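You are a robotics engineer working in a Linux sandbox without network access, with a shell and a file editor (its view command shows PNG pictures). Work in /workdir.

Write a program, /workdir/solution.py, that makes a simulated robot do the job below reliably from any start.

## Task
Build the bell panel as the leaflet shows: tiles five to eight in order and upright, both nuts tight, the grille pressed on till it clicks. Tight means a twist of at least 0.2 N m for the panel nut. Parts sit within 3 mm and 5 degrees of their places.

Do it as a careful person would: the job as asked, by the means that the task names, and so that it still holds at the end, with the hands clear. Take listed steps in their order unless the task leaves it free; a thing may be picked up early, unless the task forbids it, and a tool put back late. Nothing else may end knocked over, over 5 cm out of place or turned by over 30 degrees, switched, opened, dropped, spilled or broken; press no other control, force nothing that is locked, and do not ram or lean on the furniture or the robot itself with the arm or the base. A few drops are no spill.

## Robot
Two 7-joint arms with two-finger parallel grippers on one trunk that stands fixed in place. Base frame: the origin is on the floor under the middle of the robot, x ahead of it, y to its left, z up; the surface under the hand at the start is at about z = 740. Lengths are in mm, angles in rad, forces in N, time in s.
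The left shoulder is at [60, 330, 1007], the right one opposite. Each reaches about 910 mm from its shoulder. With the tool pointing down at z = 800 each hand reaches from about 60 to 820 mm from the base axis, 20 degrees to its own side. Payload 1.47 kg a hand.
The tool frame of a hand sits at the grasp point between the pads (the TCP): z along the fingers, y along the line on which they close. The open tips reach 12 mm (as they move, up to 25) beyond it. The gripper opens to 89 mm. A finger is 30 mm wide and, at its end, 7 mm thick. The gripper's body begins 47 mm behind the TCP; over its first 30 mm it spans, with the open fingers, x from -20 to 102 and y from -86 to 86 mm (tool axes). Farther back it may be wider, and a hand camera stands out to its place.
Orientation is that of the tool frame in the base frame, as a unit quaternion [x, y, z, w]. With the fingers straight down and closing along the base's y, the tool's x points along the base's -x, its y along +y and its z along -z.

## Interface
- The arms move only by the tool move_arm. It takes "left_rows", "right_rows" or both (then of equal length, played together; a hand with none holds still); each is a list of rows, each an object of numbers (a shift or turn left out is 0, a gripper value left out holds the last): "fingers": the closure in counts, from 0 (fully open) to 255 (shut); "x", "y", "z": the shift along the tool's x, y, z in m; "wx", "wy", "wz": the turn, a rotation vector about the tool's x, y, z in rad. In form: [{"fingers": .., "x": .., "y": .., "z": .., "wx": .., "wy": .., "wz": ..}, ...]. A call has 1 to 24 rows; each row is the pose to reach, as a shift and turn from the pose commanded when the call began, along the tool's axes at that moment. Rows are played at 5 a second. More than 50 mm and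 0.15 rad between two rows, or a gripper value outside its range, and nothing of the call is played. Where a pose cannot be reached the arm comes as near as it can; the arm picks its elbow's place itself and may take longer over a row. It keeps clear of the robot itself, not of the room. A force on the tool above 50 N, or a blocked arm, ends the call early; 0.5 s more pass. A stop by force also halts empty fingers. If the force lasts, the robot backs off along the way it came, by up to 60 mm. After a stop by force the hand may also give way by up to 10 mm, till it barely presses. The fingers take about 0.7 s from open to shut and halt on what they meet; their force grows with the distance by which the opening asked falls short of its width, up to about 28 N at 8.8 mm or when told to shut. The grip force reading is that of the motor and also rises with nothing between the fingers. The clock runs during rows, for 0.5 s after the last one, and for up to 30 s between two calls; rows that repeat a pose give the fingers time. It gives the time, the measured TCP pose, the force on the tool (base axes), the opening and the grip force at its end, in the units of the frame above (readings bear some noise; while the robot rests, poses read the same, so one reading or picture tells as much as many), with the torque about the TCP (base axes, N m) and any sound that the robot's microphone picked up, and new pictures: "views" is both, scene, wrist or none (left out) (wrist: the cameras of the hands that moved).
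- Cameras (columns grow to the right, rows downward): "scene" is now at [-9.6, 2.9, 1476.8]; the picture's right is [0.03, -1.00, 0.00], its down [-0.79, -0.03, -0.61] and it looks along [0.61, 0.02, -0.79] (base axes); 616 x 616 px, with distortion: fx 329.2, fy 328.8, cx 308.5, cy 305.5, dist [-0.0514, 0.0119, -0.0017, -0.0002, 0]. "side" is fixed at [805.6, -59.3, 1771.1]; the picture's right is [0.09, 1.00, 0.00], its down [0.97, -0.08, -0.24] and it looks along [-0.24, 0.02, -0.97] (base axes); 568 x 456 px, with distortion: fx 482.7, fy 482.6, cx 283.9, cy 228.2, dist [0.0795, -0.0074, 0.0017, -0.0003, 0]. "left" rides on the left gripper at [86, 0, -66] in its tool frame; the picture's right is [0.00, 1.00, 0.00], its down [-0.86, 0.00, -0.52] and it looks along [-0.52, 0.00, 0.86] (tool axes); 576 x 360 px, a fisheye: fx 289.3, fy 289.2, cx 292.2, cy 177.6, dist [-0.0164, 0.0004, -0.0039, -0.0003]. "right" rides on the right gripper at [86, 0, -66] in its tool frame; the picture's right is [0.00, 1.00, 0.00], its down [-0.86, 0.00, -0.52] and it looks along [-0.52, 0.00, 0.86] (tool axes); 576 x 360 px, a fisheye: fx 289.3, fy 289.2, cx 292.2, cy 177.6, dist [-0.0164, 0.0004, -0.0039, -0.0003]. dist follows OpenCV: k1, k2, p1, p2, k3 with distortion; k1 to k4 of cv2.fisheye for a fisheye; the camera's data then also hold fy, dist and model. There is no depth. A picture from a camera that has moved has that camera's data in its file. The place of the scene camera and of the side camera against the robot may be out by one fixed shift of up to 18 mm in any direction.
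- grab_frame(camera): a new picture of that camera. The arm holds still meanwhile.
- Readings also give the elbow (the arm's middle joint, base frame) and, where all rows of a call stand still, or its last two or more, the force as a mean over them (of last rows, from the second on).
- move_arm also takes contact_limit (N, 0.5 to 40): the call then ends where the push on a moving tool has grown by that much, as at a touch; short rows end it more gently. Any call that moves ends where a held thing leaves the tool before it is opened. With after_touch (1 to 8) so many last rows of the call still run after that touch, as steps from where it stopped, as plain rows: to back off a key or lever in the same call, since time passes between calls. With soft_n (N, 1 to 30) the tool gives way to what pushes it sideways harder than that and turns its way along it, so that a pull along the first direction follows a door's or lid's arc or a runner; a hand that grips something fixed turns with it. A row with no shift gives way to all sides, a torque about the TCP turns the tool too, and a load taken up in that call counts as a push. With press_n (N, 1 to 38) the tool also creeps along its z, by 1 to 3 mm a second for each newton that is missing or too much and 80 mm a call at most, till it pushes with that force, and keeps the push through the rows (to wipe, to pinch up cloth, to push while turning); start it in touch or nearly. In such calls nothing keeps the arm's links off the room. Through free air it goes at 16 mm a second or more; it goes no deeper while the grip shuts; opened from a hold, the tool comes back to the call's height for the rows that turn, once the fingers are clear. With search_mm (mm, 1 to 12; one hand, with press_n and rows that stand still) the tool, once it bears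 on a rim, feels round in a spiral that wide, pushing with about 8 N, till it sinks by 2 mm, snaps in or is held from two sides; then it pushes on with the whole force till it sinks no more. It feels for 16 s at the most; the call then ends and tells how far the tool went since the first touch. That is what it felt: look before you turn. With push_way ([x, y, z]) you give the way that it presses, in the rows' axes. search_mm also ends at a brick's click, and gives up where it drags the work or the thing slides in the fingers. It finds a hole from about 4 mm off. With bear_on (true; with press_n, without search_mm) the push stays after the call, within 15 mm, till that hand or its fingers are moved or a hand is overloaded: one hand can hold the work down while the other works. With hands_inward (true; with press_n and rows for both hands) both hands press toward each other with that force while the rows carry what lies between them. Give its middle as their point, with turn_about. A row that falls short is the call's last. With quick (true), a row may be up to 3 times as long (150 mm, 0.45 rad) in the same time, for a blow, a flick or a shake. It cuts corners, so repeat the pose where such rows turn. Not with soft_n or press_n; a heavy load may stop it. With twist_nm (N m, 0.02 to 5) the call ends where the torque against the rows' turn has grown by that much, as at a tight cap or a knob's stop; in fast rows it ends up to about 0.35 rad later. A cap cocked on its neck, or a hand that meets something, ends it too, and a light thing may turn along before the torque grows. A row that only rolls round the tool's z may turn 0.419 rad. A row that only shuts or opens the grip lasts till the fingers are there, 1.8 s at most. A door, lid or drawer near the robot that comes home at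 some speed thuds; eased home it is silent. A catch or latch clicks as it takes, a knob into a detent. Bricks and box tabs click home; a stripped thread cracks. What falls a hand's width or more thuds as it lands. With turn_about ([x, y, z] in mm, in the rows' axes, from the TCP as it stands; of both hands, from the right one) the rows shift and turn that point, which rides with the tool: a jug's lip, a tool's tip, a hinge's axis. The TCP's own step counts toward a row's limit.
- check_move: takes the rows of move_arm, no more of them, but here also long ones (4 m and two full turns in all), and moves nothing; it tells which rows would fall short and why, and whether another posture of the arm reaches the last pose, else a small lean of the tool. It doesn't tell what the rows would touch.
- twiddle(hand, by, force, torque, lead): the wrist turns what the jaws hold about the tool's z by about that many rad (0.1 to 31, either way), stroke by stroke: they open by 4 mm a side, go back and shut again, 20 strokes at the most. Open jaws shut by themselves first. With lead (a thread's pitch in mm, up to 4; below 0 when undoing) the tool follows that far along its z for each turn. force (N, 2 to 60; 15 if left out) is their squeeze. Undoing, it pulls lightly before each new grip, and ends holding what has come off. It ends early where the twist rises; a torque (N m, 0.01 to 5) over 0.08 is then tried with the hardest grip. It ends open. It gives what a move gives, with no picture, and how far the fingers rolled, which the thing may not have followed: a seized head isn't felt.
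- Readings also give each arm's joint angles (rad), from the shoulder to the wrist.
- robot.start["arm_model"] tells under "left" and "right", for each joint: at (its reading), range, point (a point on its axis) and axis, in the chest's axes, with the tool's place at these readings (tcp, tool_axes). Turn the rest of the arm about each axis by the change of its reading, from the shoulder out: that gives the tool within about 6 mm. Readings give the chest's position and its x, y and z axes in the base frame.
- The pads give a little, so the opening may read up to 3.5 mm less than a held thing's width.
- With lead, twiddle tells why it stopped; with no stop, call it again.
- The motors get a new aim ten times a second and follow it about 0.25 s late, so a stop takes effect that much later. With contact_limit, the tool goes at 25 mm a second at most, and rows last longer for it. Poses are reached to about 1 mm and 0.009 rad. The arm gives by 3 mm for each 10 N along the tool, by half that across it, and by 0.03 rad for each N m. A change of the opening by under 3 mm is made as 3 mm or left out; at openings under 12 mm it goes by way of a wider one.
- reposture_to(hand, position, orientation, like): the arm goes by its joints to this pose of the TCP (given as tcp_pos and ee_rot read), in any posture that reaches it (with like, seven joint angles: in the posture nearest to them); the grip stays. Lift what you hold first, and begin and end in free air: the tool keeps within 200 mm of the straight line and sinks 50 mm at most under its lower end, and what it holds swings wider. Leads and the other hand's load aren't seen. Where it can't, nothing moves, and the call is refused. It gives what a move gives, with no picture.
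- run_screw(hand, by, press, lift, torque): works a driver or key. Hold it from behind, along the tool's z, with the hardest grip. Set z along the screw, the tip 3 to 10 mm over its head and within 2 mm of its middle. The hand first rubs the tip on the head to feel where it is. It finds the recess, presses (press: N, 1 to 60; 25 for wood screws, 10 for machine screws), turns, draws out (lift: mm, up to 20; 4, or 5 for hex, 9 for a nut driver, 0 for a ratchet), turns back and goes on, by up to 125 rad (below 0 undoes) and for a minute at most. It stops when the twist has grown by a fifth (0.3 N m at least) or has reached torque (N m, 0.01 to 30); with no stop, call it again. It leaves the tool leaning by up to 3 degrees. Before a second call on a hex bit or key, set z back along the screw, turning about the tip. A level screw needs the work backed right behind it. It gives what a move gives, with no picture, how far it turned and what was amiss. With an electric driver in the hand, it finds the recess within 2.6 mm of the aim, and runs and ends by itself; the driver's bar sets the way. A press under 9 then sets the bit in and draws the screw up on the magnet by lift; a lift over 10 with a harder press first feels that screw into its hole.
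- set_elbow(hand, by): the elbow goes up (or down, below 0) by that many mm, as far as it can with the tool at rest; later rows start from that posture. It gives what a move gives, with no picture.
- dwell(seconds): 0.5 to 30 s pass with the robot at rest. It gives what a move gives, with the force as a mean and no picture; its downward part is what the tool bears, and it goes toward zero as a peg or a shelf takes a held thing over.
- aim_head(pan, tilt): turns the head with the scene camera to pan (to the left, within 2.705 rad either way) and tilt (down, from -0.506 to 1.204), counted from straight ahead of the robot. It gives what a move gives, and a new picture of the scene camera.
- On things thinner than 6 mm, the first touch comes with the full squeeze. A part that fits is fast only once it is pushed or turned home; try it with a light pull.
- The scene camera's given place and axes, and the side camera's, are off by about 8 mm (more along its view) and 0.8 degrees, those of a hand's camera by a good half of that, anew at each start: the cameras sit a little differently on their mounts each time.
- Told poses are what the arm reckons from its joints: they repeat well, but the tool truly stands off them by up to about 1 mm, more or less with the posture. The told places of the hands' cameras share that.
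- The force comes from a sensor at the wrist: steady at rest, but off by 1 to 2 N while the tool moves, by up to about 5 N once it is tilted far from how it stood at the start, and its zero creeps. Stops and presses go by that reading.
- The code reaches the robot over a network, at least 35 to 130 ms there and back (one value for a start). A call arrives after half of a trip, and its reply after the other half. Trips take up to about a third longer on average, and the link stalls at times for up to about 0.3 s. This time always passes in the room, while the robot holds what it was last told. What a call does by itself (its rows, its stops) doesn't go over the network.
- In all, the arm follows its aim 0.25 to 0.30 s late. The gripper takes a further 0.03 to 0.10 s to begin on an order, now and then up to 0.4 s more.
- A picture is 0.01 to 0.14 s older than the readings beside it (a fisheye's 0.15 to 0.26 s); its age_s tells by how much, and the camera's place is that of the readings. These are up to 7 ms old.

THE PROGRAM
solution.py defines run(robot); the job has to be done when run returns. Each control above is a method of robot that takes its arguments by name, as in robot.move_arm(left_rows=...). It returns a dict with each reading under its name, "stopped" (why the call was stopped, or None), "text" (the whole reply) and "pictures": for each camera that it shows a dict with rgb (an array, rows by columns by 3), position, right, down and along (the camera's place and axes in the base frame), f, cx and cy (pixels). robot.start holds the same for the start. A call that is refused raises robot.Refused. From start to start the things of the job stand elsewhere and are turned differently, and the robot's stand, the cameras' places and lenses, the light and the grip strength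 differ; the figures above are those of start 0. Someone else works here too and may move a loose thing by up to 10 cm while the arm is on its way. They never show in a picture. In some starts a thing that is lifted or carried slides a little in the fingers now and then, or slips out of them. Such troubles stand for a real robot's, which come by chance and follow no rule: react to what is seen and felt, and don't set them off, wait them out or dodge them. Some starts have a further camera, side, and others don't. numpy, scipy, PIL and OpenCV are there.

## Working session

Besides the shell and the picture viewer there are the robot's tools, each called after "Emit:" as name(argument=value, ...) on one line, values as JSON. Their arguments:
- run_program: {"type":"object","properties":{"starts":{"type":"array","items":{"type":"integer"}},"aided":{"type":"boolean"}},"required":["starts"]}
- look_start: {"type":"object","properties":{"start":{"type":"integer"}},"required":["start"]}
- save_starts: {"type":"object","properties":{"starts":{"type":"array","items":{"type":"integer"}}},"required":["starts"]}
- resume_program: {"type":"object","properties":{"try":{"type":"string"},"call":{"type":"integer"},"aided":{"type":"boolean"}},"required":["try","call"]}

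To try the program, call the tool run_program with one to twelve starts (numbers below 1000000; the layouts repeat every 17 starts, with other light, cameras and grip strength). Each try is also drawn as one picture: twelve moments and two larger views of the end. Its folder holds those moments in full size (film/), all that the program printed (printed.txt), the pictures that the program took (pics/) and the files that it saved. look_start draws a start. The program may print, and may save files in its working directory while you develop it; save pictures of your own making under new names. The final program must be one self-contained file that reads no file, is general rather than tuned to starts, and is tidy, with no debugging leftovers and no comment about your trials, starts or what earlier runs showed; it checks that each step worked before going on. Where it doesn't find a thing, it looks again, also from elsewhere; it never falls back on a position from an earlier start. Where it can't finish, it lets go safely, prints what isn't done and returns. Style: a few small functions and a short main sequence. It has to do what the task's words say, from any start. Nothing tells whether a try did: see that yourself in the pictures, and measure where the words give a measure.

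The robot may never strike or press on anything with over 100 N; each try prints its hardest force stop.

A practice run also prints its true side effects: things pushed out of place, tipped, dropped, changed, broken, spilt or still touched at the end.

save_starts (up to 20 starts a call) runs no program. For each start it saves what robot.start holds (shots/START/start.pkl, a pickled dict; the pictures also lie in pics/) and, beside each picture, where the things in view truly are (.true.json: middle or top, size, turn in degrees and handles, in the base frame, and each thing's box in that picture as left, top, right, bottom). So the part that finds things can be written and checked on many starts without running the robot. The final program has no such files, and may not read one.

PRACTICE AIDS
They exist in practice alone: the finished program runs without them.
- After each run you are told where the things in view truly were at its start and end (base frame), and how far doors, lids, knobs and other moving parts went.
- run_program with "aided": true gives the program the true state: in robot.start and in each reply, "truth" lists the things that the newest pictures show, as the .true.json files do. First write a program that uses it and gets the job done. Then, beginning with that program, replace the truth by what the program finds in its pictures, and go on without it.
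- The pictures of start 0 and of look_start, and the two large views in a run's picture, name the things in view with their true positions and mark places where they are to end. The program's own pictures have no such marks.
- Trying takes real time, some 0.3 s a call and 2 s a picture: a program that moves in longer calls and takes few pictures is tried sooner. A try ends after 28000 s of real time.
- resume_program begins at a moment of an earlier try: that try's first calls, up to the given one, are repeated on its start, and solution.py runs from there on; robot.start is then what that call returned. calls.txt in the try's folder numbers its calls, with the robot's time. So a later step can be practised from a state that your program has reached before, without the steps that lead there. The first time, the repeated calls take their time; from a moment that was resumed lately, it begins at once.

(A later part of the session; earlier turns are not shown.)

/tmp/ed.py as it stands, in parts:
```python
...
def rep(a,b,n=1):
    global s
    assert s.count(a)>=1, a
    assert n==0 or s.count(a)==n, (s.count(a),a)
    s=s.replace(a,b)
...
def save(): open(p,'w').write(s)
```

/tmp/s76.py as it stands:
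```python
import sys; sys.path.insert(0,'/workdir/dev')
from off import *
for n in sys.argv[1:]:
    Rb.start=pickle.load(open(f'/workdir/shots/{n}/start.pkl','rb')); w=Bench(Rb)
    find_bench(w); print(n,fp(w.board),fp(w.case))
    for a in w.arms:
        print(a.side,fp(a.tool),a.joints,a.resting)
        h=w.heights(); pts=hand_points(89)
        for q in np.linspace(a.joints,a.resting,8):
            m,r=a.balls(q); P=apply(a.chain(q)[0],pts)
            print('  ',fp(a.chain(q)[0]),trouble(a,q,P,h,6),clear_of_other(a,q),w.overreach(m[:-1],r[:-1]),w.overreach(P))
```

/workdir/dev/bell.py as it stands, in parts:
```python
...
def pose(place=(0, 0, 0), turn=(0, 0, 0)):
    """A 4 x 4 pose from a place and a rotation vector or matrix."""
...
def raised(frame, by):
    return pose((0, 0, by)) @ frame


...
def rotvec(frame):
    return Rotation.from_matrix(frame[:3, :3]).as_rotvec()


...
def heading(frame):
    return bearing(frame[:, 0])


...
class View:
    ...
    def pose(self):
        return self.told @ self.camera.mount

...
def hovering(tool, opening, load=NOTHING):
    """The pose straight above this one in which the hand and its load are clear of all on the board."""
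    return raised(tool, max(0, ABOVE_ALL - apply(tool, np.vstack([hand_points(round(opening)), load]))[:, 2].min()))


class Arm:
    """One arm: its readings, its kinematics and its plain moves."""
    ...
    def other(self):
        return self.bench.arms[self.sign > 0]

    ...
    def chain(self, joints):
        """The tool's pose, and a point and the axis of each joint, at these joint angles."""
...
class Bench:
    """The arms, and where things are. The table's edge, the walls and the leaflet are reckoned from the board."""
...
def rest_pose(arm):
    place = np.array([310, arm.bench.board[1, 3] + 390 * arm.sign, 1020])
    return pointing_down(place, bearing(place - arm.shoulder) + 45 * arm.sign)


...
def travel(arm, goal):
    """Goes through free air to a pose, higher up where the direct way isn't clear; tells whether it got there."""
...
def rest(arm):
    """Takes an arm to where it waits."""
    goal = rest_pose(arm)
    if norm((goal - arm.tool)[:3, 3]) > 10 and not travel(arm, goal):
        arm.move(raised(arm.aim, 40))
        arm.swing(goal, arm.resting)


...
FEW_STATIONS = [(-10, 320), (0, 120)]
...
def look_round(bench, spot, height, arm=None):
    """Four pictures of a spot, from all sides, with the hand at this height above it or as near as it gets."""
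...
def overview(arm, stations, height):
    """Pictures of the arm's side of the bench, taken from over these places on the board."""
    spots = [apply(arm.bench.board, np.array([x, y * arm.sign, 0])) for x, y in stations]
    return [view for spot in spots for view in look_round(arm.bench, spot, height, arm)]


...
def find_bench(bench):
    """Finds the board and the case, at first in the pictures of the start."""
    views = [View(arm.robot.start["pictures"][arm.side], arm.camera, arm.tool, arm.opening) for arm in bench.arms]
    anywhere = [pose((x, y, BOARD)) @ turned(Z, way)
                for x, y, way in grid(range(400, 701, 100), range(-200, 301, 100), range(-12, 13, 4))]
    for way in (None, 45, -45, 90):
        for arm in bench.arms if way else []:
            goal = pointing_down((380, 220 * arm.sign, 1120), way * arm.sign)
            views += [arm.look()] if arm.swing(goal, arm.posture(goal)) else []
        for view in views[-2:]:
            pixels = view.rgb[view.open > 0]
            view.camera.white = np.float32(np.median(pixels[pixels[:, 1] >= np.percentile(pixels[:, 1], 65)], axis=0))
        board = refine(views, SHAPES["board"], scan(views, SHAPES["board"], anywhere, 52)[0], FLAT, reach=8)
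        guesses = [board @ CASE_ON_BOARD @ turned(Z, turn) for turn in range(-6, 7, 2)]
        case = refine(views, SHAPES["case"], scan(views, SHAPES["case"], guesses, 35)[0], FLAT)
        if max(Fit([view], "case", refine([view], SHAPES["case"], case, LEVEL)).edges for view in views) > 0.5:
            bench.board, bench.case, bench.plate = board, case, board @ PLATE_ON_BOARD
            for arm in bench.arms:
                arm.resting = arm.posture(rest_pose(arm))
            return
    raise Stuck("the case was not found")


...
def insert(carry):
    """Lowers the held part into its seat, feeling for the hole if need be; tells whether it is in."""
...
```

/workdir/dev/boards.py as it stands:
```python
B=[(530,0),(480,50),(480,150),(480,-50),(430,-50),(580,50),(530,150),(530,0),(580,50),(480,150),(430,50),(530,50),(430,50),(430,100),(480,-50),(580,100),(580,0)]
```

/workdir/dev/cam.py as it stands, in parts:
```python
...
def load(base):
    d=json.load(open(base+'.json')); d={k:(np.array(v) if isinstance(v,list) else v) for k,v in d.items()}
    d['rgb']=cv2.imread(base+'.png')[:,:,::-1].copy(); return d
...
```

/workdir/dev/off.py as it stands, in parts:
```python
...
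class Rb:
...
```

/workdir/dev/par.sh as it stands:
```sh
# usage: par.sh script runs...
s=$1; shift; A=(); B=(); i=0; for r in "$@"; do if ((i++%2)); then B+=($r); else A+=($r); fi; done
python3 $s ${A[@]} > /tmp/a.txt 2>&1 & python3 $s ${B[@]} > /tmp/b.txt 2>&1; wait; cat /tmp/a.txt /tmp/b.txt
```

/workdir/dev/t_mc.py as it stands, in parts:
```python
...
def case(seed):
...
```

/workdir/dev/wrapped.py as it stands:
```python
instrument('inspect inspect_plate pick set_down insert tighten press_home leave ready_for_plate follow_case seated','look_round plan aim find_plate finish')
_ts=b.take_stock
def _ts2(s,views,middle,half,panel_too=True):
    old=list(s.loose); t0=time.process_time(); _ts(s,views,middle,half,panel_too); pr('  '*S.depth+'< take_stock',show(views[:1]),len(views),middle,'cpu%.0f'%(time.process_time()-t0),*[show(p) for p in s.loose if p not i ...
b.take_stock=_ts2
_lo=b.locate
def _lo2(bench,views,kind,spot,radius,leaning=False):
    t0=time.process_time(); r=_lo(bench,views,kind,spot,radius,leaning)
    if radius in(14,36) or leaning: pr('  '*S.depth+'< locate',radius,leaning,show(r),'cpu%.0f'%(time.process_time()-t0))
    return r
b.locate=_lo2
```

```bash
cd /workdir && cat > /tmp/poses.py <<'E'
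import sys; sys.path.insert(0,'/workdir/dev')
from off import *
exec(open('/workdir/dev/boards.py').read())
np.set_printoptions(precision=1,suppress=True,linewidth=200)
rows=[]
for n in list(range(17))+[76]+list(range(1000,1080)):
    s=pickle.load(open(f'/workdir/shots/{n}/start.pkl','rb'))
    rows.append((n%17,n,s))
for l,n,s in sorted(rows,key=lambda r:r[:2]):
    print(l,B[l],n,np.int32(s['left_tcp_pos']),np.int32(s['right_tcp_pos']),'j7 %.1f %.1f'%(s['left_joint angles'][6],s['right_joint angles'][6]),'j3 %.1f %.1f'%(s['left_joint angles'][2],s['right_joint angles'][2]),'ODD' if max(abs(abs(s['left_ee_rot'][1])-1),abs(abs(s['right_ee_rot'][1])-1))>0.01 else '')
E
python3 /tmp/poses.py
```

```text
0 (530, 0) 0 [ 370  127 1104] [ 425 -182 1038] j7 -2.4 -2.4 j3 -0.4 -0.9 
0 (530, 0) 1003 [ 410  214 1062] [ 410 -214 1035] j7 -2.7 -2.4 j3 -0.3 -0.8 
0 (530, 0) 1020 [ 353  167 1099] [ 433 -163 1005] j7 -2.4 -2.5 j3 -0.4 -0.9 
0 (530, 0) 1037 [ 363  147 1100] [ 427 -177 1056] j7 -2.5 -2.4 j3 -0.3 -0.9 
0 (530, 0) 1054 [ 437  149 1047] [ 435 -156 1054] j7 -2.7 -2.4 j3 -0.2 -0.9 
0 (530, 0) 1071 [ 443  132 1053] [ 436 -155 1071] j7 -2.6 -2.4 j3 -0.4 -0.9 
1 (480, 50) 1 [ 397  236 1035] [ 384  -73 1102] j7 -2.4 -2.5 j3 -0.8 0.0 
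1 (480, 50) 1004 [ 373  272 1088] [ 372 -119 1090] j7 -2.8 -2.4 j3 -0.3 -0.4 
1 (480, 50) 1021 [ 469  255 1023] [ 442 -136 1043] j7 -2.5 -2.6 j3 -1.1 -0.5 
1 (480, 50) 1038 [ 551  340 1000] [ 443 -131 1014] j7 -2.6 -2.6 j3 -1.4 -0.4 
1 (480, 50) 1055 [ 399  233 1054] [ 377 -106 1065] j7 -2.7 -2.5 j3 -0.3 -0.2 
1 (480, 50) 1072 [ 425  292 1044] [ 374 -116 1076] j7 -2.9 -2.5 j3 -0.3 -0.2 
2 (480, 150) 2 [ 440  424 1093] [ 388  -46 1100] j7 2.6 -2.4 j3 0.7 0.1 
2 (480, 150) 1005 [ 447  458 1038] [ 391  -26 1049] j7 2.8 -2.3 j3 0.1 -0.6 
2 (480, 150) 1022 [ 450  456 1004] [ 386  -63 1103] j7 2.6 -2.5 j3 0.8 0.0 
2 (480, 150) 1039 [ 397  376 1102] [ 389  -41 1084] j7 2.8 -2.4 j3 0.4 0.1 
2 (480, 150) 1056 [ 409  342 1065] [ 390  -27 1087] j7 2.7 -2.4 j3 0.7 0.1 
2 (480, 150) 1073 [ 345  307 1102] [463  -2 998] j7 2.7 -2.4 j3 0.6 0.2 
3 (480, -50) 3 [ 424  184 1033] [ 425 -182 1025] j7 -2.7 -2.4 j3 -0.3 -0.9 
3 (480, -50) 1006 [ 366  140 1090] [ 442 -136 1029] j7 -2.4 -2.6 j3 -0.4 -0.4 
3 (480, -50) 1023 [ 344  184 1105] [ 422 -189 1060] j7 -2.5 -2.4 j3 -0.3 -0.8 
3 (480, -50) 1040 [ 402  228 1105] [ 375 -111 1083] j7 -2.6 -2.5 j3 -0.5 -0.2 
3 (480, -50) 1057 [ 364  144 1079] [ 443 -132 1039] j7 -2.4 -2.6 j3 -0.4 -0.4 
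3 (480, -50) 1074 [ 463  219 1027] [ 440 -142 1059] j7 -2.6 -2.5 j3 -0.9 -0.9 
4 (430, -50) 4 [ 433  161 1014] [ 429 -173 1046] j7 -2.7 -2.4 j3 -0.2 -0.9 
4 (430, -50) 1007 [ 417  199 1057] [ 427 -178 1039] j7 -2.7 -2.4 j3 -0.3 -0.9 
4 (430, -50) 1024 [430 170 997] [ 441 -140 1014] j7 -2.7 -2.5 j3 -0.2 -0.9 
4 (430, -50) 1041 [ 371  123 1072] [ 420 -192 1032] j7 -2.4 -2.4 j3 -0.4 -0.8 
4 (430, -50) 1058 [ 428  175 1049] [ 432 -165 1027] j7 -2.7 -2.4 j3 -0.3 -0.9 
4 (430, -50) 1075 [ 422  188 1021] [ 370 -124 1089] j7 -2.7 -2.4 j3 -0.3 -0.4 
5 (580, 50) 5 [ 379  265 1097] [ 383  -79 1066] j7 -2.3 -2.5 j3 -0.7 -0.1 
5 (580, 50) 1008 [ 404  226 1091] [ 483  -84 1016] j7 -2.4 -2.6 j3 -0.8 0.3 
5 (580, 50) 1025 [ 393  243 1096] [ 378 -101 1078] j7 -2.4 -2.4 j3 -0.7 -0.3 
5 (580, 50) 1042 [ 432  313 1022] [ 376 -110 1071] j7 -2.6 -2.5 j3 -0.9 -0.3 
5 (580, 50) 1059 [ 482  267 1005] [ 439 -144 1012] j7 -2.7 -2.5 j3 -1.1 -0.9 
5 (580, 50) 1076 [ 385  256 1071] [ 450 -107 1039] j7 -2.3 -2.6 j3 -0.8 -0.0 
6 (530, 150) 6 [ 384  258 1074] [ 461  -24 1030] j7 -2.6 -2.5 j3 -0.5 0.2 
6 (530, 150) 1009 [ 418  367 1032] [ 502  -82 1081] j7 -2.7 -2.6 j3 -0.9 0.4 
6 (530, 150) 1026 [ 400  296 1082] [ 384  -76 1087] j7 -2.4 -2.5 j3 -0.8 -0.0 
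6 (530, 150) 1043 [ 459  446 1002] [ 458  -61 1009] j7 2.7 -2.5 j3 0.8 0.1 
6 (530, 150) 1060 [ 425  277 1011] [ 461  -39 1017] j7 -2.7 -2.5 j3 -0.6 0.2 
6 (530, 150) 1077 [ 442  372 1022] [ 452  -96 1000] j7 2.7 -2.6 j3 0.8 0.0 
7 (530, 0) 7 [ 387  252 1056] [ 432 -166 1056] j7 -2.5 -2.4 j3 -0.7 -0.9 
7 (530, 0) 1010 [ 419  194 1062] [ 429 -172 1049] j7 -2.7 -2.4 j3 -0.3 -0.9 
7 (530, 0) 1027 [ 389  249 1056] [ 440 -139 1004] j7 -2.8 -2.6 j3 -0.3 -0.6 
7 (530, 0) 1044 [ 409  216 1081] [ 429 -171 1041] j7 -2.7 -2.4 j3 -0.3 -0.9 
7 (530, 0) 1061 [ 418  196 1041] [452 -98 999] j7 -2.4 -2.6 j3 -0.9 0.0 
7 (530, 0) 1078 [ 420  194 1057] [ 438 -147 1001] j7 -2.6 -2.5 j3 -0.6 -0.9 
8 (580, 50) 8 [ 417  198 1077] [ 452  -99 1015] j7 -2.4 -2.6 j3 -0.8 0.0 
8 (580, 50) 76 [ 250  553 1105] [ 384  -74 1066] j7 2.3 -2.5 j3 -0.1 -0.0 
8 (580, 50) 1011 [465 315 998] [ 452  -97 1027] j7 2.8 -2.6 j3 1.0 0.0 
8 (580, 50) 1028 [ 348  178 1105] [ 435 -158 1068] j7 -2.5 -2.4 j3 -0.3 -0.9 
8 (580, 50) 1045 [ 419  195 1071] [ 443 -133 1011] j7 -2.7 -2.6 j3 -0.3 -0.4 
8 (580, 50) 1062 [ 410  215 1067] [ 447 -118 1034] j7 -2.4 -2.6 j3 -0.8 -0.1 
8 (580, 50) 1079 [ 455  237 1030] [ 367 -135 1081] j7 -2.6 -2.4 j3 -0.9 -0.4 
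9 (480, 150) 9 [ 432  363 1060] [ 462    3 1056] j7 2.8 -2.4 j3 0.6 0.2 
9 (480, 150) 1012 [ 460  454 1105] [ 494  -24 1012] j7 2.7 -2.5 j3 0.6 0.3 
9 (480, 150) 1029 [ 352  300 1106] [ 461  -34 1012] j7 -2.2 -2.5 j3 -0.7 0.2 
9 (480, 150) 1046 [ 427  354 1040] [ 389  -38 1101] j7 2.9 -2.4 j3 0.5 0.1 
9 (480, 150) 1063 [ 374  380 1066] [ 504  -16 1046] j7 2.5 -2.5 j3 0.6 0.4 
10 (430, 50) 10 [ 517  339 1041] [ 380  -93 1092] j7 2.4 -2.5 j3 -2.0 -0.1 
10 (430, 50) 1013 [ 354  297 1096] [ 390  -37 1070] j7 -2.6 -2.4 j3 -0.5 0.1 
10 (430, 50) 1030 [ 375  269 1105] [ 549  -60 1046] j7 -2.6 -2.5 j3 -0.6 0.5 
10 (430, 50) 1047 [ 375  269 1089] [ 380  -91 1088] j7 -2.3 -2.5 j3 -0.7 -0.1 
10 (430, 50) 1064 [ 406  302 1082] [ 381  -87 1090] j7 -2.5 -2.5 j3 -0.8 -0.1 
11 (530, 50) 11 [ 374  271 1105] [ 443 -131 1052] j7 -2.6 -2.6 j3 -0.5 -0.5 
11 (530, 50) 1014 [ 372  273 1084] [ 443 -130 1022] j7 -2.5 -2.6 j3 -0.6 -0.4 
11 (530, 50) 1031 [ 383  258 1089] [ 388  -47 1075] j7 -2.4 -2.4 j3 -0.7 0.1 
11 (530, 50) 1048 [ 389  249 1091] [ 384  -79 1062] j7 -2.5 -2.5 j3 -0.7 -0.1 
11 (530, 50) 1065 [ 449  254 1016] [ 388  -55 1100] j7 -2.8 -2.5 j3 -0.4 0.1 
12 (430, 50) 12 [ 379  265 1105] [ 382  -85 1088] j7 -2.7 -2.5 j3 -0.4 -0.1 
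12 (430, 50) 1015 [ 389  249 1075] [ 452  -93 1020] j7 -2.3 -2.6 j3 -0.8 0.1 
12 (430, 50) 1032 [ 386  253 1060] [ 440 -145 1066] j7 -2.8 -2.5 j3 -0.3 -0.9 
12 (430, 50) 1049 [ 446  269 1064] [ 373 -117 1096] j7 -2.7 -2.4 j3 -0.8 -0.4 
12 (430, 50) 1066 [ 368  280 1105] [ 444 -125 1008] j7 -2.6 -2.6 j3 -0.5 -0.2 
13 (430, 100) 13 [ 454  441 1091] [ 461   27 1027] j7 2.5 -2.4 j3 0.9 0.2 
13 (430, 100) 1016 [ 435  490 1103] [ 462   -6 1092] j7 2.6 -2.4 j3 0.6 0.2 
13 (430, 100) 1033 [ 410  492 1045] [ 462    4 1098] j7 2.4 -2.4 j3 0.7 0.2 
13 (430, 100) 1050 [ 427  422 1084] [ 513    6 1039] j7 2.6 -2.4 j3 0.8 0.3 
13 (430, 100) 1067 [ 421  482 1062] [ 389   36 1096] j7 2.5 -2.3 j3 0.7 0.1 
14 (480, -50) 14 [ 404  224 1027] [ 445 -127 1055] j7 -2.7 -2.6 j3 -0.3 -0.3 
14 (480, -50) 1000 [ 427  177 1032] [ 445 -126 1014] j7 -2.7 -2.6 j3 -0.3 -0.3 
14 (480, -50) 1017 [ 457  262 1009] [ 427 -177 1058] j7 -2.8 -2.4 j3 -0.6 -0.9 
14 (480, -50) 1034 [ 424  184 1011] [ 371 -123 1102] j7 -2.7 -2.4 j3 -0.3 -0.4 
14 (480, -50) 1051 [ 413  207 1084] [ 427 -177 1071] j7 -2.7 -2.4 j3 -0.3 -0.8 
14 (480, -50) 1068 [ 358  158 1099] [ 527 -260 1008] j7 -2.4 -2.6 j3 -0.4 1.7 
15 (580, 100) 15 [ 200  588 1079] [ 461  -37 1002] j7 1.8 -2.5 j3 0.4 0.2 
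15 (580, 100) 1001 [ 387  389 1092] [ 387  -57 1070] j7 2.8 -2.5 j3 0.3 0.1 
15 (580, 100) 1018 [ 430  435 1086] [ 388  -50 1082] j7 2.8 -2.4 j3 0.3 0.1 
15 (580, 100) 1035 [ 467  428 1051] [ 386  -65 1078] j7 2.6 -2.5 j3 1.0 0.0 
15 (580, 100) 1052 [ 437  470 1063] [ 497   -6 1009] j7 2.6 -2.4 j3 0.7 0.3 
15 (580, 100) 1069 [ 455  450 1047] [ 460  -51 1035] j7 2.7 -2.5 j3 0.6 0.1 
16 (580, 0) 16 [ 360  154 1100] [ 416 -202 1071] j7 -2.4 -2.4 j3 -0.4 -0.8 
16 (580, 0) 1002 [ 351  173 1106] [ 377 -104 1105] j7 -2.4 -2.5 j3 -0.4 -0.3 
16 (580, 0) 1019 [ 398  235 1067] [ 437 -150 1015] j7 -2.7 -2.5 j3 -0.3 -0.9 
16 (580, 0) 1036 [ 411  212 1089] [ 439 -144 1058] j7 -2.7 -2.5 j3 -0.3 -0.9 
16 (580, 0) 1053 [ 422  188 1026] [ 423 -187 1050] j7 -2.7 -2.4 j3 -0.3 -0.8 
16 (580, 0) 1070 [ 401  229 1091] [ 438 -149 1053] j7 -2.7 -2.4 j3 -0.3 -0.9 
```

```bash
cd /workdir && cat dev/ed.py && python3 - <<'E'
exec(open('/workdir/dev/ed.py').read())
rep('''    """Takes an arm to where it waits."""
    goal = rest_pose(arm)
    if norm((goal - arm.tool)[:3, 3]) > 10 and not travel(arm, goal):
        arm.move(raised(arm.aim, 40))
        arm.swing(goal, arm.resting)
''','''    """Takes an arm to where it waits, at first in straight steps if it stands too near something to swing."""
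    goal = rest_pose(arm)
    for _ in range(3):
        way = (goal - arm.tool)[:3, 3]
        if norm(way) < 10 or travel(arm, goal):
            return
        arm.move(raised(hovering(arm.aim, arm.opening), 20))
        arm.move(pose(np.clip(way, -40, 40) * (1, 1, 0)) @ arm.aim)
    arm.swing(goal, arm.resting)
''')
rep('''    for arm in bench.arms:
        views = overview(arm, FEW_STATIONS, 950)
''','''    for arm in bench.arms:
        rest(arm)
        views = overview(arm, FEW_STATIONS, 950)
''')
save()
E
cat > dev/t_start.py <<'E'
"""find_bench on saved starts, then the first moves on a kinematic mock."""
import sys; sys.path.insert(0,'/workdir/dev')
from off import *
exec(open('/workdir/dev/boards.py').read())
class NeedLook(Exception): pass
def swing(a,goal,joints):
    if a.bench.board is None: raise NeedLook
    a.log+='s'; a.tool=a.aim=goal; a.joints=joints.copy(); return True
def move(a,goal,**k):
    a.log+='m'; q=a.joints.copy()
    for _ in range(40):
        now,P,A=a.chain(q); e=np.r_[(goal-now)[:3,3]/200,rotvec(goal@inv(now))]
        J=np.c_[np.cross(A,now[:3,3]-P)/200,A].T; d=J.T@np.linalg.solve(J@J.T+1e-3*np.eye(6),e); q+=d*min(1,.2/(np.abs(d).max()+1e-9))
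    a.tool=a.aim=goal; a.joints=q; return True
Arm.swing=swing; Arm.move=move; Arm.grip=lambda a,o:None; Arm.look=lambda a:1
for n in map(int,sys.argv[1:]):
    Rb.start=pickle.load(open(f'/workdir/shots/{n}/start.pkl','rb')); w=Bench(Rb)
    try: find_bench(w)
    except NeedLook: print(n,'LOOKS AGAIN'); continue
    out=''
    for a in w.arms: a.log=''
    for a in w.arms:
        rest(a); out+=' '+a.log[:8]; rest(a.other); out+='/'+a.other.log[:8]
        out+=' %d %d'%(len(overview(a,FEW_STATIONS,950)),len(look_round(w,w.case[:3,3],860,a)))
        for x in w.arms: x.log=''
    print(n,n%17,w.board[:2,3]-B[n%17],'%.1f'%heading(w.board),w.case[:2,3]-B[n%17]-(55,0),'%.1f'%(heading(w.case)+90),out,flush=True)
E
export OMP_NUM_THREADS=1; time bash dev/par.sh dev/t_start.py $(seq 0 16) 76 $(seq 1000 1079) | sort -k2,2n
```

```text
p='/workdir/dev/bell.py'; s=open(p).read()
def rep(a,b,n=1):
    global s
    assert s.count(a)>=1, a
    assert n==0 or s.count(a)==n, (s.count(a),a)
    s=s.replace(a,b)
def between(a,b,new):
    global s
    i=s.index(a); j=s.index(b,i) if b else len(s); s=s[:i]+new+s[j:]
def save(): open(p,'w').write(s)
0 0 [-0.4  4.2] 0.1 [-1.9  1.5] 0.1  s/s 8 4 /s 8 4
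1003 0 [ 1.9 -2.4] 0.1 [0.8 2.2] -1.2  s/s 8 4 /s 8 4
1020 0 [ 0.5 -7.1] -0.3 [-0.9 -4.9] -0.1  s/s 8 4 /s 8 4
1037 0 [-2.4 -1. ] -0.0 [-6.4 -1.2] 1.8  s/s 8 4 /s 8 4
1054 0 [-1.8  1.3] -0.1 [-0.5 -0.4] -0.2  s/s 8 4 /s 8 4
1071 0 [ 2.2 -4.5] 0.3 [-2.7 -3.4] 0.2  s/s 8 4 /s 8 4
1 1 [-5.3  1.4] 0.1 [-5.5  3.4] -0.0  s/s 8 4 /s 8 4
1004 1 [-4.   1.6] -0.0 [-9.5 -2. ] 0.3  s/s 8 4 /s 8 4
1021 1 [-8.3 -2.6] 0.5 [-4.5  1.5] -0.0  s/s 8 4 /s 8 4
1038 1 [-8.1  2.9] -0.4 [-3.5  2.6] -0.6  s/s 8 4 /s 8 4
1055 1 [7.1 6.3] -0.4 [-0.4  5.7] -0.0  s/s 8 4 /s 8 4
1072 1 [-2.3  1.5] -0.5 [-2.4 10.8] 0.7  s/s 8 4 /s 8 4
1005 2 [ 0.4 -0. ] -0.2 [2.4 3.6] -0.1  s/s 8 4 /s 8 4
1022 2 [-9.3  1.2] 0.1 [-4.6 -0.2] 0.0  s/s 8 4 /s 8 4
1039 2 [-7.9 -0.2] 0.1 [-7.6 -3.5] -0.7  s/s 8 4 /s 8 4
1056 2 [2.1 7.3] 0.6 [-0.9  3.6] 0.6  s/s 8 4 /s 8 4
1073 2 [ 1.3 -3.1] 0.1 [-2.2 -4.2] 0.3  s/s 8 4 /s 8 4
2 2 [-6.9  1.6] 0.2 [-3.9 -0.1] -0.3  s/s 8 4 /s 8 4
1006 3 [0.2 0.9] -0.9 [-2.8 -4. ] 0.1  s/s 8 4 /s 8 4
1023 3 [-3.  -0.5] 0.3 [-8.5 -2.3] 0.1  s/s 8 4 /s 8 4
1040 3 [ 2.5 -8.9] -0.0 [-1.3 -6. ] 0.7  s/s 8 4 /s 8 4
1057 3 [1.2 7.6] 0.0 [-0.9 -0.3] -0.1  s/s 8 4 /s 8 4
1074 3 [-8.3 -6.8] 0.1 [-1.5  0.7] -0.2  s/s 8 4 /s 8 4
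3 3 [-3.4  1.1] -0.5 [-2.4  1.2] 0.2  s/s 8 4 /s 8 4
1007 4 [-5.1 -6.1] 0.1 [-9.8 -0.3] 0.2  s/s 8 4 /s 8 4
1024 4 [-4.8 -0.6] -0.3 [-4.9 -2.2] 0.1  s/s 8 4 /s 8 4
1041 4 [-11.8  -0.8] -0.4 [-8.2  3.1] -0.8  s/s 8 4 /s 8 4
1058 4 [-6.8 -2.9] 1.2 [-2.1  0.4] 1.0  s/s 8 4 /s 8 4
1075 4 [-5.8 -1.3] -0.1 [-4.6 -5. ] 0.1  s/s 8 4 /s 8 4
4 4 [-1.6 -2.8] 0.4 [ 0.7 -5.2] 0.2  s/s 8 4 /s 8 4
1008 5 [-1.   1.7] 0.0 [-2.6  2.5] 0.2  s/s 8 4 /s 8 4
1025 5 [ 2.7 -9. ] -0.2 [ 1.8 -2.8] 0.3  s/s 8 4 /s 8 4
1042 5 [-1.1 -6.7] 0.2 [-1.3 -1.3] -0.4  s/s 8 4 /s 8 4
1059 5 [ 1.6 -3.3] -0.1 [-2.6 -3.9] 0.0  s/s 8 4 /s 8 4
1076 5 [1.3 0.3] -0.1 [ 4.5 -0.5] -0.4  s/s 8 4 /s 8 4
5 5 [-1.5  8.2] 0.0 [-10.2  -3. ] -0.1  s/s 8 4 /s 8 4
1009 6 [ 4.1 -2.2] 0.3 [-2.6  5.1] -0.0  s/s 8 4 /s 8 4
1026 6 [ 1.5 -8.1] -0.3 [ 0.  -9.2] -0.3  s/s 8 4 /s 8 4
1043 6 [-7.3  2.9] 0.3 [-3.8  0.7] 0.0  s/s 8 4 /s 8 4
1060 6 [  1.2 -10.8] 0.0 [-10.9  -1.7] -0.3  s/s 8 4 /s 8 4
1077 6 [-0.3 -7.2] -0.2 [-4.1 -1.8] -0.0  s/s 8 4 /s 8 4
6 6 [-6.8 -1.1] 0.4 [-4.5  1.5] -0.8  s/s 8 4 /s 8 4
1010 7 [-3.   1.7] -0.2 [1.  3.3] 0.0  s/s 8 4 /s 8 4
1027 7 [-2.1 -2.8] -0.1 [0.8 0.7] -0.1  s/s 8 4 /s 8 4
1044 7 [-1.3 -4.1] -0.2 [-4.4  0.2] -0.2  s/s 8 4 /s 8 4
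1061 7 [-4.4 -5.4] 0.0 [-5.  -2.2] -2.2  s/s 8 4 /s 8 4
1078 7 [-0.  -3.3] -0.0 [ 6.5 -2.4] -0.2  s/s 8 4 /s 8 4
7 7 [-0.3 -7.7] -0.1 [-5.5  2. ] -0.2  s/s 8 4 /s 8 4
1011 8 [-0.1 -4.8] -0.1 [ 5.9 -1.6] 0.6  s/s 8 4 /s 8 4
1028 8 [-6.5 -6.5] 0.4 [-6.2 -6.6] 0.7  s/s 8 4 /s 8 4
1045 8 [-0.1 -0.5] 0.3 [ 0.3 -9.1] -0.1  s/s 8 4 /s 8 4
1062 8 [ 0.3 -2.2] -0.7 [ 1.2 -7.2] -1.0  s/s 8 4 /s 8 4
1079 8 [-3.8  1.2] -0.4 [-4.2  3.9] 0.4  s/s 8 4 /s 8 4
76 8 [-3.8 -0.4] 0.4 [-2.5 -1.8] 1.1  mmmms/s 8 4 /s 8 4
8 8 [-0.6  2.2] 0.3 [0.4 1.4] 1.0  s/s 8 4 /s 8 4
1012 9 [-0.1  1.2] 0.2 [ 3.6 -1.7] -0.0  s/s 8 4 /s 8 4
1029 9 [-1.4  2.8] 0.2 [-2.4 -4.4] -0.3  s/s 8 4 /s 8 4
1046 9 [-0.5 -4.9] 0.1 [-0.9 -1. ] 2.1  s/s 8 4 /s 8 4
1063 9 [-7.6 -0.5] -0.1 [-6.2 -1.6] 0.3  s/s 8 4 /s 8 4
9 9 [ 0.  -4.5] 0.3 [-3.9 -0.4] 0.4  s/s 8 4 /s 8 4
10 10 [-3.4  2.3] -0.4 [-4.1 -3.5] 1.8  mmmmmms/s 8 4 /s 8 4
1013 10 [-4.1  0.4] -0.2 [-1.6  0.5] -0.0  s/s 8 4 /s 8 4
1030 10 [-10.   -8.2] -0.1 [-7.6 -3.3] -0.6  s/s 8 4 /s 8 4
1047 10 [ 5.7 -6.2] -0.3 [1.5 1.4] -0.8  s/s 8 4 /s 8 4
1064 10 [-2.  -5.5] 0.2 [ 1.3 -2.2] 0.0  s/s 8 4 /s 8 4
1014 11 [-2.1 -5.8] 0.7 [1.  0.1] 0.6  s/s 8 4 /s 8 4
1031 11 [6.9 4.2] -0.2 [0.3 4.2] -1.1  s/s 8 4 /s 8 4
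1048 11 [ 1.3 -7.2] 0.7 [-0.3 -1.6] 0.0  s/s 8 4 /s 8 4
1065 11 [-0.7  0.5] -0.2 [-5.6 -0.3] -0.6  s/s 8 4 /s 8 4
11 11 [-1.3 -3.9] 0.1 [-4.1 -5.2] 0.2  s/s 8 4 /s 8 4
1015 12 [-7.  -0.6] 0.4 [-6.1 -2.2] -0.6  s/s 8 4 /s 8 4
1032 12 [-4.8 -1.8] 0.0 [-1.9  0.6] 0.1  s/s 8 4 /s 8 4
1049 12 [-0.  -6.2] 0.2 [-0.5 -2.3] 0.2  s/s 8 4 /s 8 4
1066 12 [-12.   -8.8] 0.6 [-7.9 -1.4] 0.2  s/s 8 4 /s 8 4
12 12 [-3.8 -8.6] 0.0 [ 0.2 -6. ] -0.2  s/s 8 4 /s 8 4
1016 13 [ -4.4 -11.7] -1.3 [-9.3  7.3] 0.1  s/s 8 4 /s 8 4
1033 13 [-0. -3.] -0.2 [-2.3 -4.4] 0.4  s/s 8 4 /s 8 4
1050 13 [-8.7 -0.2] 0.6 [-1.4 -1.9] -0.2  s/s 8 4 /s 8 4
1067 13 [-2.5 -2.5] -0.1 [1.  1.5] -0.0  s/s 8 4 /s 8 4
13 13 [-6.9  7.3] -0.4 [-1.7  7.6] -0.5  s/s 8 4 /s 8 4
1000 14 [ 3.  -9.3] 0.4 [ 4.7 -7.7] 0.3  s/s 8 4 /s 8 4
1017 14 [ 1.8 -9.2] 0.0 [ 1.8 -7.7] 2.1  s/s 8 4 /s 8 4
1034 14 [-1.   1.4] -0.4 [ 3.9 -3.3] -0.3  s/s 8 4 /s 8 4
1051 14 [-2.1 -1.4] 0.1 [ 2.2 -6.2] -0.0  s/s 8 4 /s 8 4
1068 14 [-5.8 -0.6] 0.6 [ 1.7 -4.3] 0.0  s/s 8 4 /s 8 4
14 14 [ 2.6 -6.3] 0.0 [ 0.3 -4.6] -0.4  s/s 8 4 /s 8 4
1001 15 [-5.7 -5. ] -0.2 [-2.  0.] 0.9  s/s 8 4 /s 8 4
1018 15 [2.1 4.6] 0.0 [-2.8  4.2] 1.0  s/s 8 4 /s 8 4
1035 15 [2.2 6.6] 0.3 [-0.6  4.6] 3.1  s/s 8 4 /s 8 4
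1052 15 [ 2.1 -1. ] -0.0 [2.5 0.6] 0.1  s/s 8 4 /s 8 4
1069 15 [ 2.1 -2.7] 0.1 [-4.1 -5.6] 0.3  s/s 8 4 /s 8 4
15 15 [ 0.6 -7.8] 0.1 [-2.6 -3.8] 1.0  mms/s 8 4 /s 8 4
1002 16 [ 2.7 -3.5] 0.3 [-6.  -4.6] -1.0  s/s 8 4 /s 8 4
1019 16 [2.  6.1] -0.4 [-4.6  3.6] 0.0  s/s 8 4 /s 8 4
1036 16 [ 0.9 -8.4] 0.5 [ 3.  -5.2] 0.5  s/s 8 4 /s 8 4
1053 16 [ 2.3 -3.3] -0.3 [ 6.3 -5.2] 0.0  s/s 8 4 /s 8 4
1070 16 [-1.4 -0.3] -0.4 [-9.9 -2.2] -0.0  s/s 8 4 /s 8 4
16 16 [-4.   0.2] 0.2 [-5.4 -2.3] 0.0  s/s 8 4 /s 8 4
real	0m54.360s
user	1m44.733s
sys	0m1.191s
```

```bash
cd /workdir && python3 /tmp/s76.py 10 1068 1038 | sed 's/np.float64//g' | cut -c1-170; grep -h "REFUSED" runs/01[5-9]*/log.txt | cut -c1-220 | sort | uniq | head
```

```text
10 [426.6  52.3 752. ] T0 y-0 [480.9  46.5 776. ] T0 y-88
left [ 517.8  339.1 1041.5] T180 y180 [ 1.2  1.1 -2.   1.8  1.   1.8  2.4] [-0.4 -0.7  0.   2.5  0.   1.4 -2.4]
   [ 517.9  338.6 1041. ] T180 y180 0.0 True ((-217.4980840662859), (-266.64292617560477)) ((-184.86210633316193), (-230.4716344826538))
   [472.4 419.4 960.5] T162 y150 0.0 True ((-68.14351888925836), (-247.6496649474696)) ((-82.32144830322966), (-199.80887143265804))
   [422.  438.1 909.6] T147 y119 inf True ((9.766735409687954), (-256.00209252647676)) ((-27.700243365185315), (-195.63573808488144))
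   [386.4 426.3 897.1] T138 y73 inf True ((32.17007157999126), (-275.83941932987835)) ((-36.580830818982236), (-223.52191953835705))
   [364.5 411.7 914.8] T137 y15 inf True ((23.76366084785559), (-306.31366708191524)) ((-68.6024693357516), (-229.140174797493))
   [347.9 408.4 948.1] T144 y-24 0.0 True ((-2.047481069991477), (-351.6246632253087)) ((-81.51027089820377), (-267.903658823019))
   [330.7 419.3 984.6] T159 y-68 0.0 True ((-47.1117745900458), (-409.2058665650571)) ((-96.78601858422553), (-331.837573843163))
   [ 309.9  442.2 1019.9] T180 y-111 0.0 True ((-115.94243258614296), (-466.0624445942917)) ((-118.808177069571), (-380.04206586822534))
right [ 380.2  -93.4 1092.3] T180 y180 [ 0.8 -0.3 -0.1  2.  -0.   1.4 -2.5] [-0.  -0.8  0.   2.5  0.   1.4 -2.4]
   [ 380.6  -93.7 1092.4] T180 y180 0.07000000000000028 True ((-93.84669065549735), (-423.9335765675671)) ((-335.667117543461), (-387.60899787175117))
   [ 382.2 -136.9 1087. ] T179 y173 0.05376786432037983 True ((-82.10110064861749), (-418.8677754466115)) ((-290.09935042645503), (-378.4319904797255))
   [ 378.7 -177.8 1080. ] T179 y167 0.037535728640758936 True ((-75.35381603146601), (-418.58872654476204)) ((-247.7882640188625), (-372.9713557417101))
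   [ 370.9 -216.  1071.3] T179 y160 0.021303592961138484 True ((-97.55598180993019), (-422.2618558466763)) ((-209.5573749307299), (-371.3377271519996))
   [ 359.5 -251.1 1061. ] T179 y154 0.0050714572815180325 True ((-97.76473606351544), (-429.03891101977257)) ((-175.746278734609), (-372.89910356580816))
   [ 345.2 -283.1 1049. ] T179 y147 0.0 True ((-100.94433628403738), (-438.099143594471)) ((-146.53205242164967), (-376.3302588684943))
   [ 328.5 -312.  1035.3] T180 y140 0.0 True ((-109.27801947117996), (-448.68772319090897)) ((-121.94206385354533), (-379.7332352402863))
   [ 310.  -337.7 1020. ] T180 y133 0.0 True ((-100.89838804855907), (-460.14929931384177)) ((-101.87268641361652), (-385.0640291801377))
1068 [474.2 -50.6 752. ] T0 y1 [536.7 -54.3 776. ] T0 y-90
left [ 358.   158.2 1099.5] T180 y180 [ 1.1 -0.5 -0.4  2.1 -0.2  1.5 -2.4] [-0.  -0.8  0.   2.5 -0.   1.4 -2.4]
   [ 358.1  158.  1099.1] T180 y180 0.02300000000000013 True ((-14.65520838971986), (-495.882959624059)) ((-262.0717249016101), (-459.45961130213954))
   [ 357.1  188.1 1090.8] T179 y-174 0.013428084255666217 True ((-12.712622972171289), (-491.9535683408601)) ((-229.47448192823026), (-452.4368012328714))
   [ 353.6  216.6 1081.9] T179 y-168 0.003856168511332303 True ((-16.169109523871043), (-490.9954475003119)) ((-199.148363480174), (-446.42213073283096))
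   [ 347.9  243.5 1072. ] T178 y-161 0.0 True ((-25.290185699928657), (-492.2110721376963)) ((-171.81115939540143), (-442.11942509294886))
   [ 340.6  269.  1061. ] T178 y-154 0.0 True ((-40.093142188708725), (-494.8770149143272)) ((-147.48639001814252), (-439.1763539587507))
   [ 331.8  293.4 1048.7] T179 y-147 0.0 True ((-60.33724540662661), (-498.3995620312695)) ((-126.07559435850851), (-437.2889762005983))
   [ 321.6  316.7 1035. ] T179 y-140 0.0 True ((-85.52479065352827), (-502.3645582372444)) ((-107.39175570131567), (-433.56285034277255))
   [ 310.   339.4 1020. ] T180 y-133 0.0 True ((-90.40166458576346), (-506.5754376930428)) ((-91.20332577219585), (-431.3059689279107))
right [ 527.2 -260.  1008.5] T180 y180 [-1.3  0.4  1.7  1.9 -0.5  1.3 -2.6] [-0.4 -0.7  0.   2.5  0.   1.4 -2.4]
   [ 527.5 -260.  1008.1] T180 y180 0.2410000000000001 True ((-125.06503843108771), (-290.3245978060645)) ((-271.98967136334636), (-253.61523432978834))
   [ 497.4 -293.1  951.1] T168 y172 0.20029042274894504 True ((-167.74591841434938), (-271.5388300740446)) ((-244.37329134332776), (-249.78466335002278))
   [ 464.7 -337.2  928.9] T160 y161 0.15958084549788953 True ((-208.42331167871396), (-276.83297958828837)) ((-206.8252945198593), (-251.4717039172898))
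   [ 432.1 -380.1  934.4] T155 y150 0.11887126824683447 True ((-229.75667665769993), (-302.4499481260193)) ((-171.3539089773226), (-268.8117270585716))
   [ 399.4 -413.7  956.6] T155 y139 0.07816169099577897 True ((-199.9943152189952), (-344.91011145908635)) ((-145.06113588028472), (-299.6838830859984))
   [ 366.8 -434.9  983.5] T159 y129 0.0374521137447239 True ((-171.63435476762504), (-399.4717532295473)) ((-129.97285372435692), (-340.4255812586678))
   [ 335.9 -443.5 1006.1] T168 y119 0.0 True ((-148.68962913072448), (-459.12738650651295)) ((-125.14750142717742), (-385.72809482635546))
   [ 309.9 -440.6 1019.9] T180 y111 0.0 True ((-126.83811877289827), (-514.9910613859781)) ((-129.4946244151281), (-428.9962670290529))
1038 [471.9  52.9 752. ] T0 y-0 [531.5  52.6 776. ] T0 y-91
left [ 551.2  340.6 1000.5] T180 y-180 [ 1.8 -0.8 -1.4  1.8 -0.8  1.5 -2.6] [-0.4 -0.7  0.   2.5  0.   1.4 -2.4]
   [ 551.2  341.8 1000.8] T180 y-180 0.20100000000000007 True ((-38.45291808540151), (-260.49675236338356)) ((-182.6162988802261), (-224.04870072924058))
   [ 512.2  379.3 1040. ] T175 y-171 0.16602497913981118 True ((-25.74681493357525), (-324.5134522521524)) ((-137.23242500328587), (-275.0619700635117))
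   [ 469.1  405.9 1071.3] T171 y-162 0.13104995827962274 True ((-34.642055160926475), (-389.5367280391983)) ((-108.4364190364214), (-326.4629606217743))
   [ 426.6  421.3 1090.3] T170 y-153 0.09607493741943385 True ((-63.80239154037241), (-446.43724724173626)) ((-95.69891519103311), (-371.4986274905807))
   [ 389.1  428.  1094.4] T170 y-144 0.061099916559245404 True ((-83.47248063937701), (-487.8631147037629)) ((-95.64167899107377), (-404.6903270760714))
   [ 358.6  430.9 1083. ] T172 y-134 0.026124895699056516 True ((-101.04921712649849), (-510.48817578075733)) ((-102.86492618921903), (-424.1301164971731))
   [ 333.6  434.9 1057.3] T175 y-123 0.0 True ((-116.55507620422992), (-516.1114109598404)) ((-111.8517799333195), (-429.1394829759759))
   [ 309.9  442.9 1019.9] T180 y-111 0.0 True ((-116.16737161604135), (-511.11373429900425)) ((-119.07721210439587), (-425.0881623540875))
right [ 443.6 -131.2 1014.6] T180 y180 [ 0.9 -0.2 -0.4  2.1 -0.1  1.2 -2.6] [-0.  -0.8  0.   2.5 -0.   1.4 -2.4]
   [ 443.6 -130.6 1015.2] T180 y-180 0.20199999999999996 True ((-105.1222655960546), (-371.31241824430197)) ((-298.2338926382252), (-335.05354737412955))
   [ 431.9 -168.9 1021.5] T178 y174 0.16688938836662848 True ((-86.16102092620827), (-382.9172455183351)) ((-256.0263307084768), (-345.1096580070413))
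   [ 416.6 -204.2 1026.8] T177 y167 0.13177877673325744 True ((-91.74613318089166), (-399.31100443153707)) ((-218.10427317942532), (-357.513486297371))
   [ 398.5 -236.5 1030.6] T176 y161 0.09666816509988596 True ((-89.5997786364394), (-419.1226080772774)) ((-185.00648183149974), (-372.08380740662557))
   [ 378.2 -265.7 1032. ] T176 y155 0.061557553466514925 True ((-86.65651874146789), (-440.95287443066104)) ((-156.8614823318784), (-387.93845254185834))
   [ 356.3 -292.  1030.9] T177 y148 0.026446941833143445 True ((-107.09322801167303), (-463.44283477670217)) ((-133.68554563472668), (-403.952549064367))
   [ 333.4 -315.7 1026.9] T178 y141 0.0 True ((-107.47488015113441), (-485.36635291410994)) ((-115.35550979621371), (-417.49372094449))
   [ 310.  -337.1 1020. ] T180 y133 0.0 True ((-100.58278335053933), (-505.735165653272)) ((-101.60239562500703), (-430.6871865074651))
  #121 reposture_to REFUSED it found no way there; nothing moved
  #123 reposture_to REFUSED it found no way there; nothing moved
  #142 reposture_to REFUSED it found no way there; nothing moved
  #144 reposture_to REFUSED it found no way there; nothing moved
  #184 reposture_to REFUSED it found no way there; nothing moved
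  #186 reposture_to REFUSED it found no way there; nothing moved
  #188 reposture_to REFUSED it found no way there; nothing moved
  #215 reposture_to REFUSED it found no way there; nothing moved
  #217 reposture_to REFUSED it found no way there; nothing moved
  #219 reposture_to REFUSED it found no way there; nothing moved
```

```bash
cd /workdir && cat > solution.py <<'E'
import sys; sys.path.insert(0,'/workdir/dev')
import harness
def run(robot): harness.run(robot,last=-1)
E
```

```text
(no output)
```

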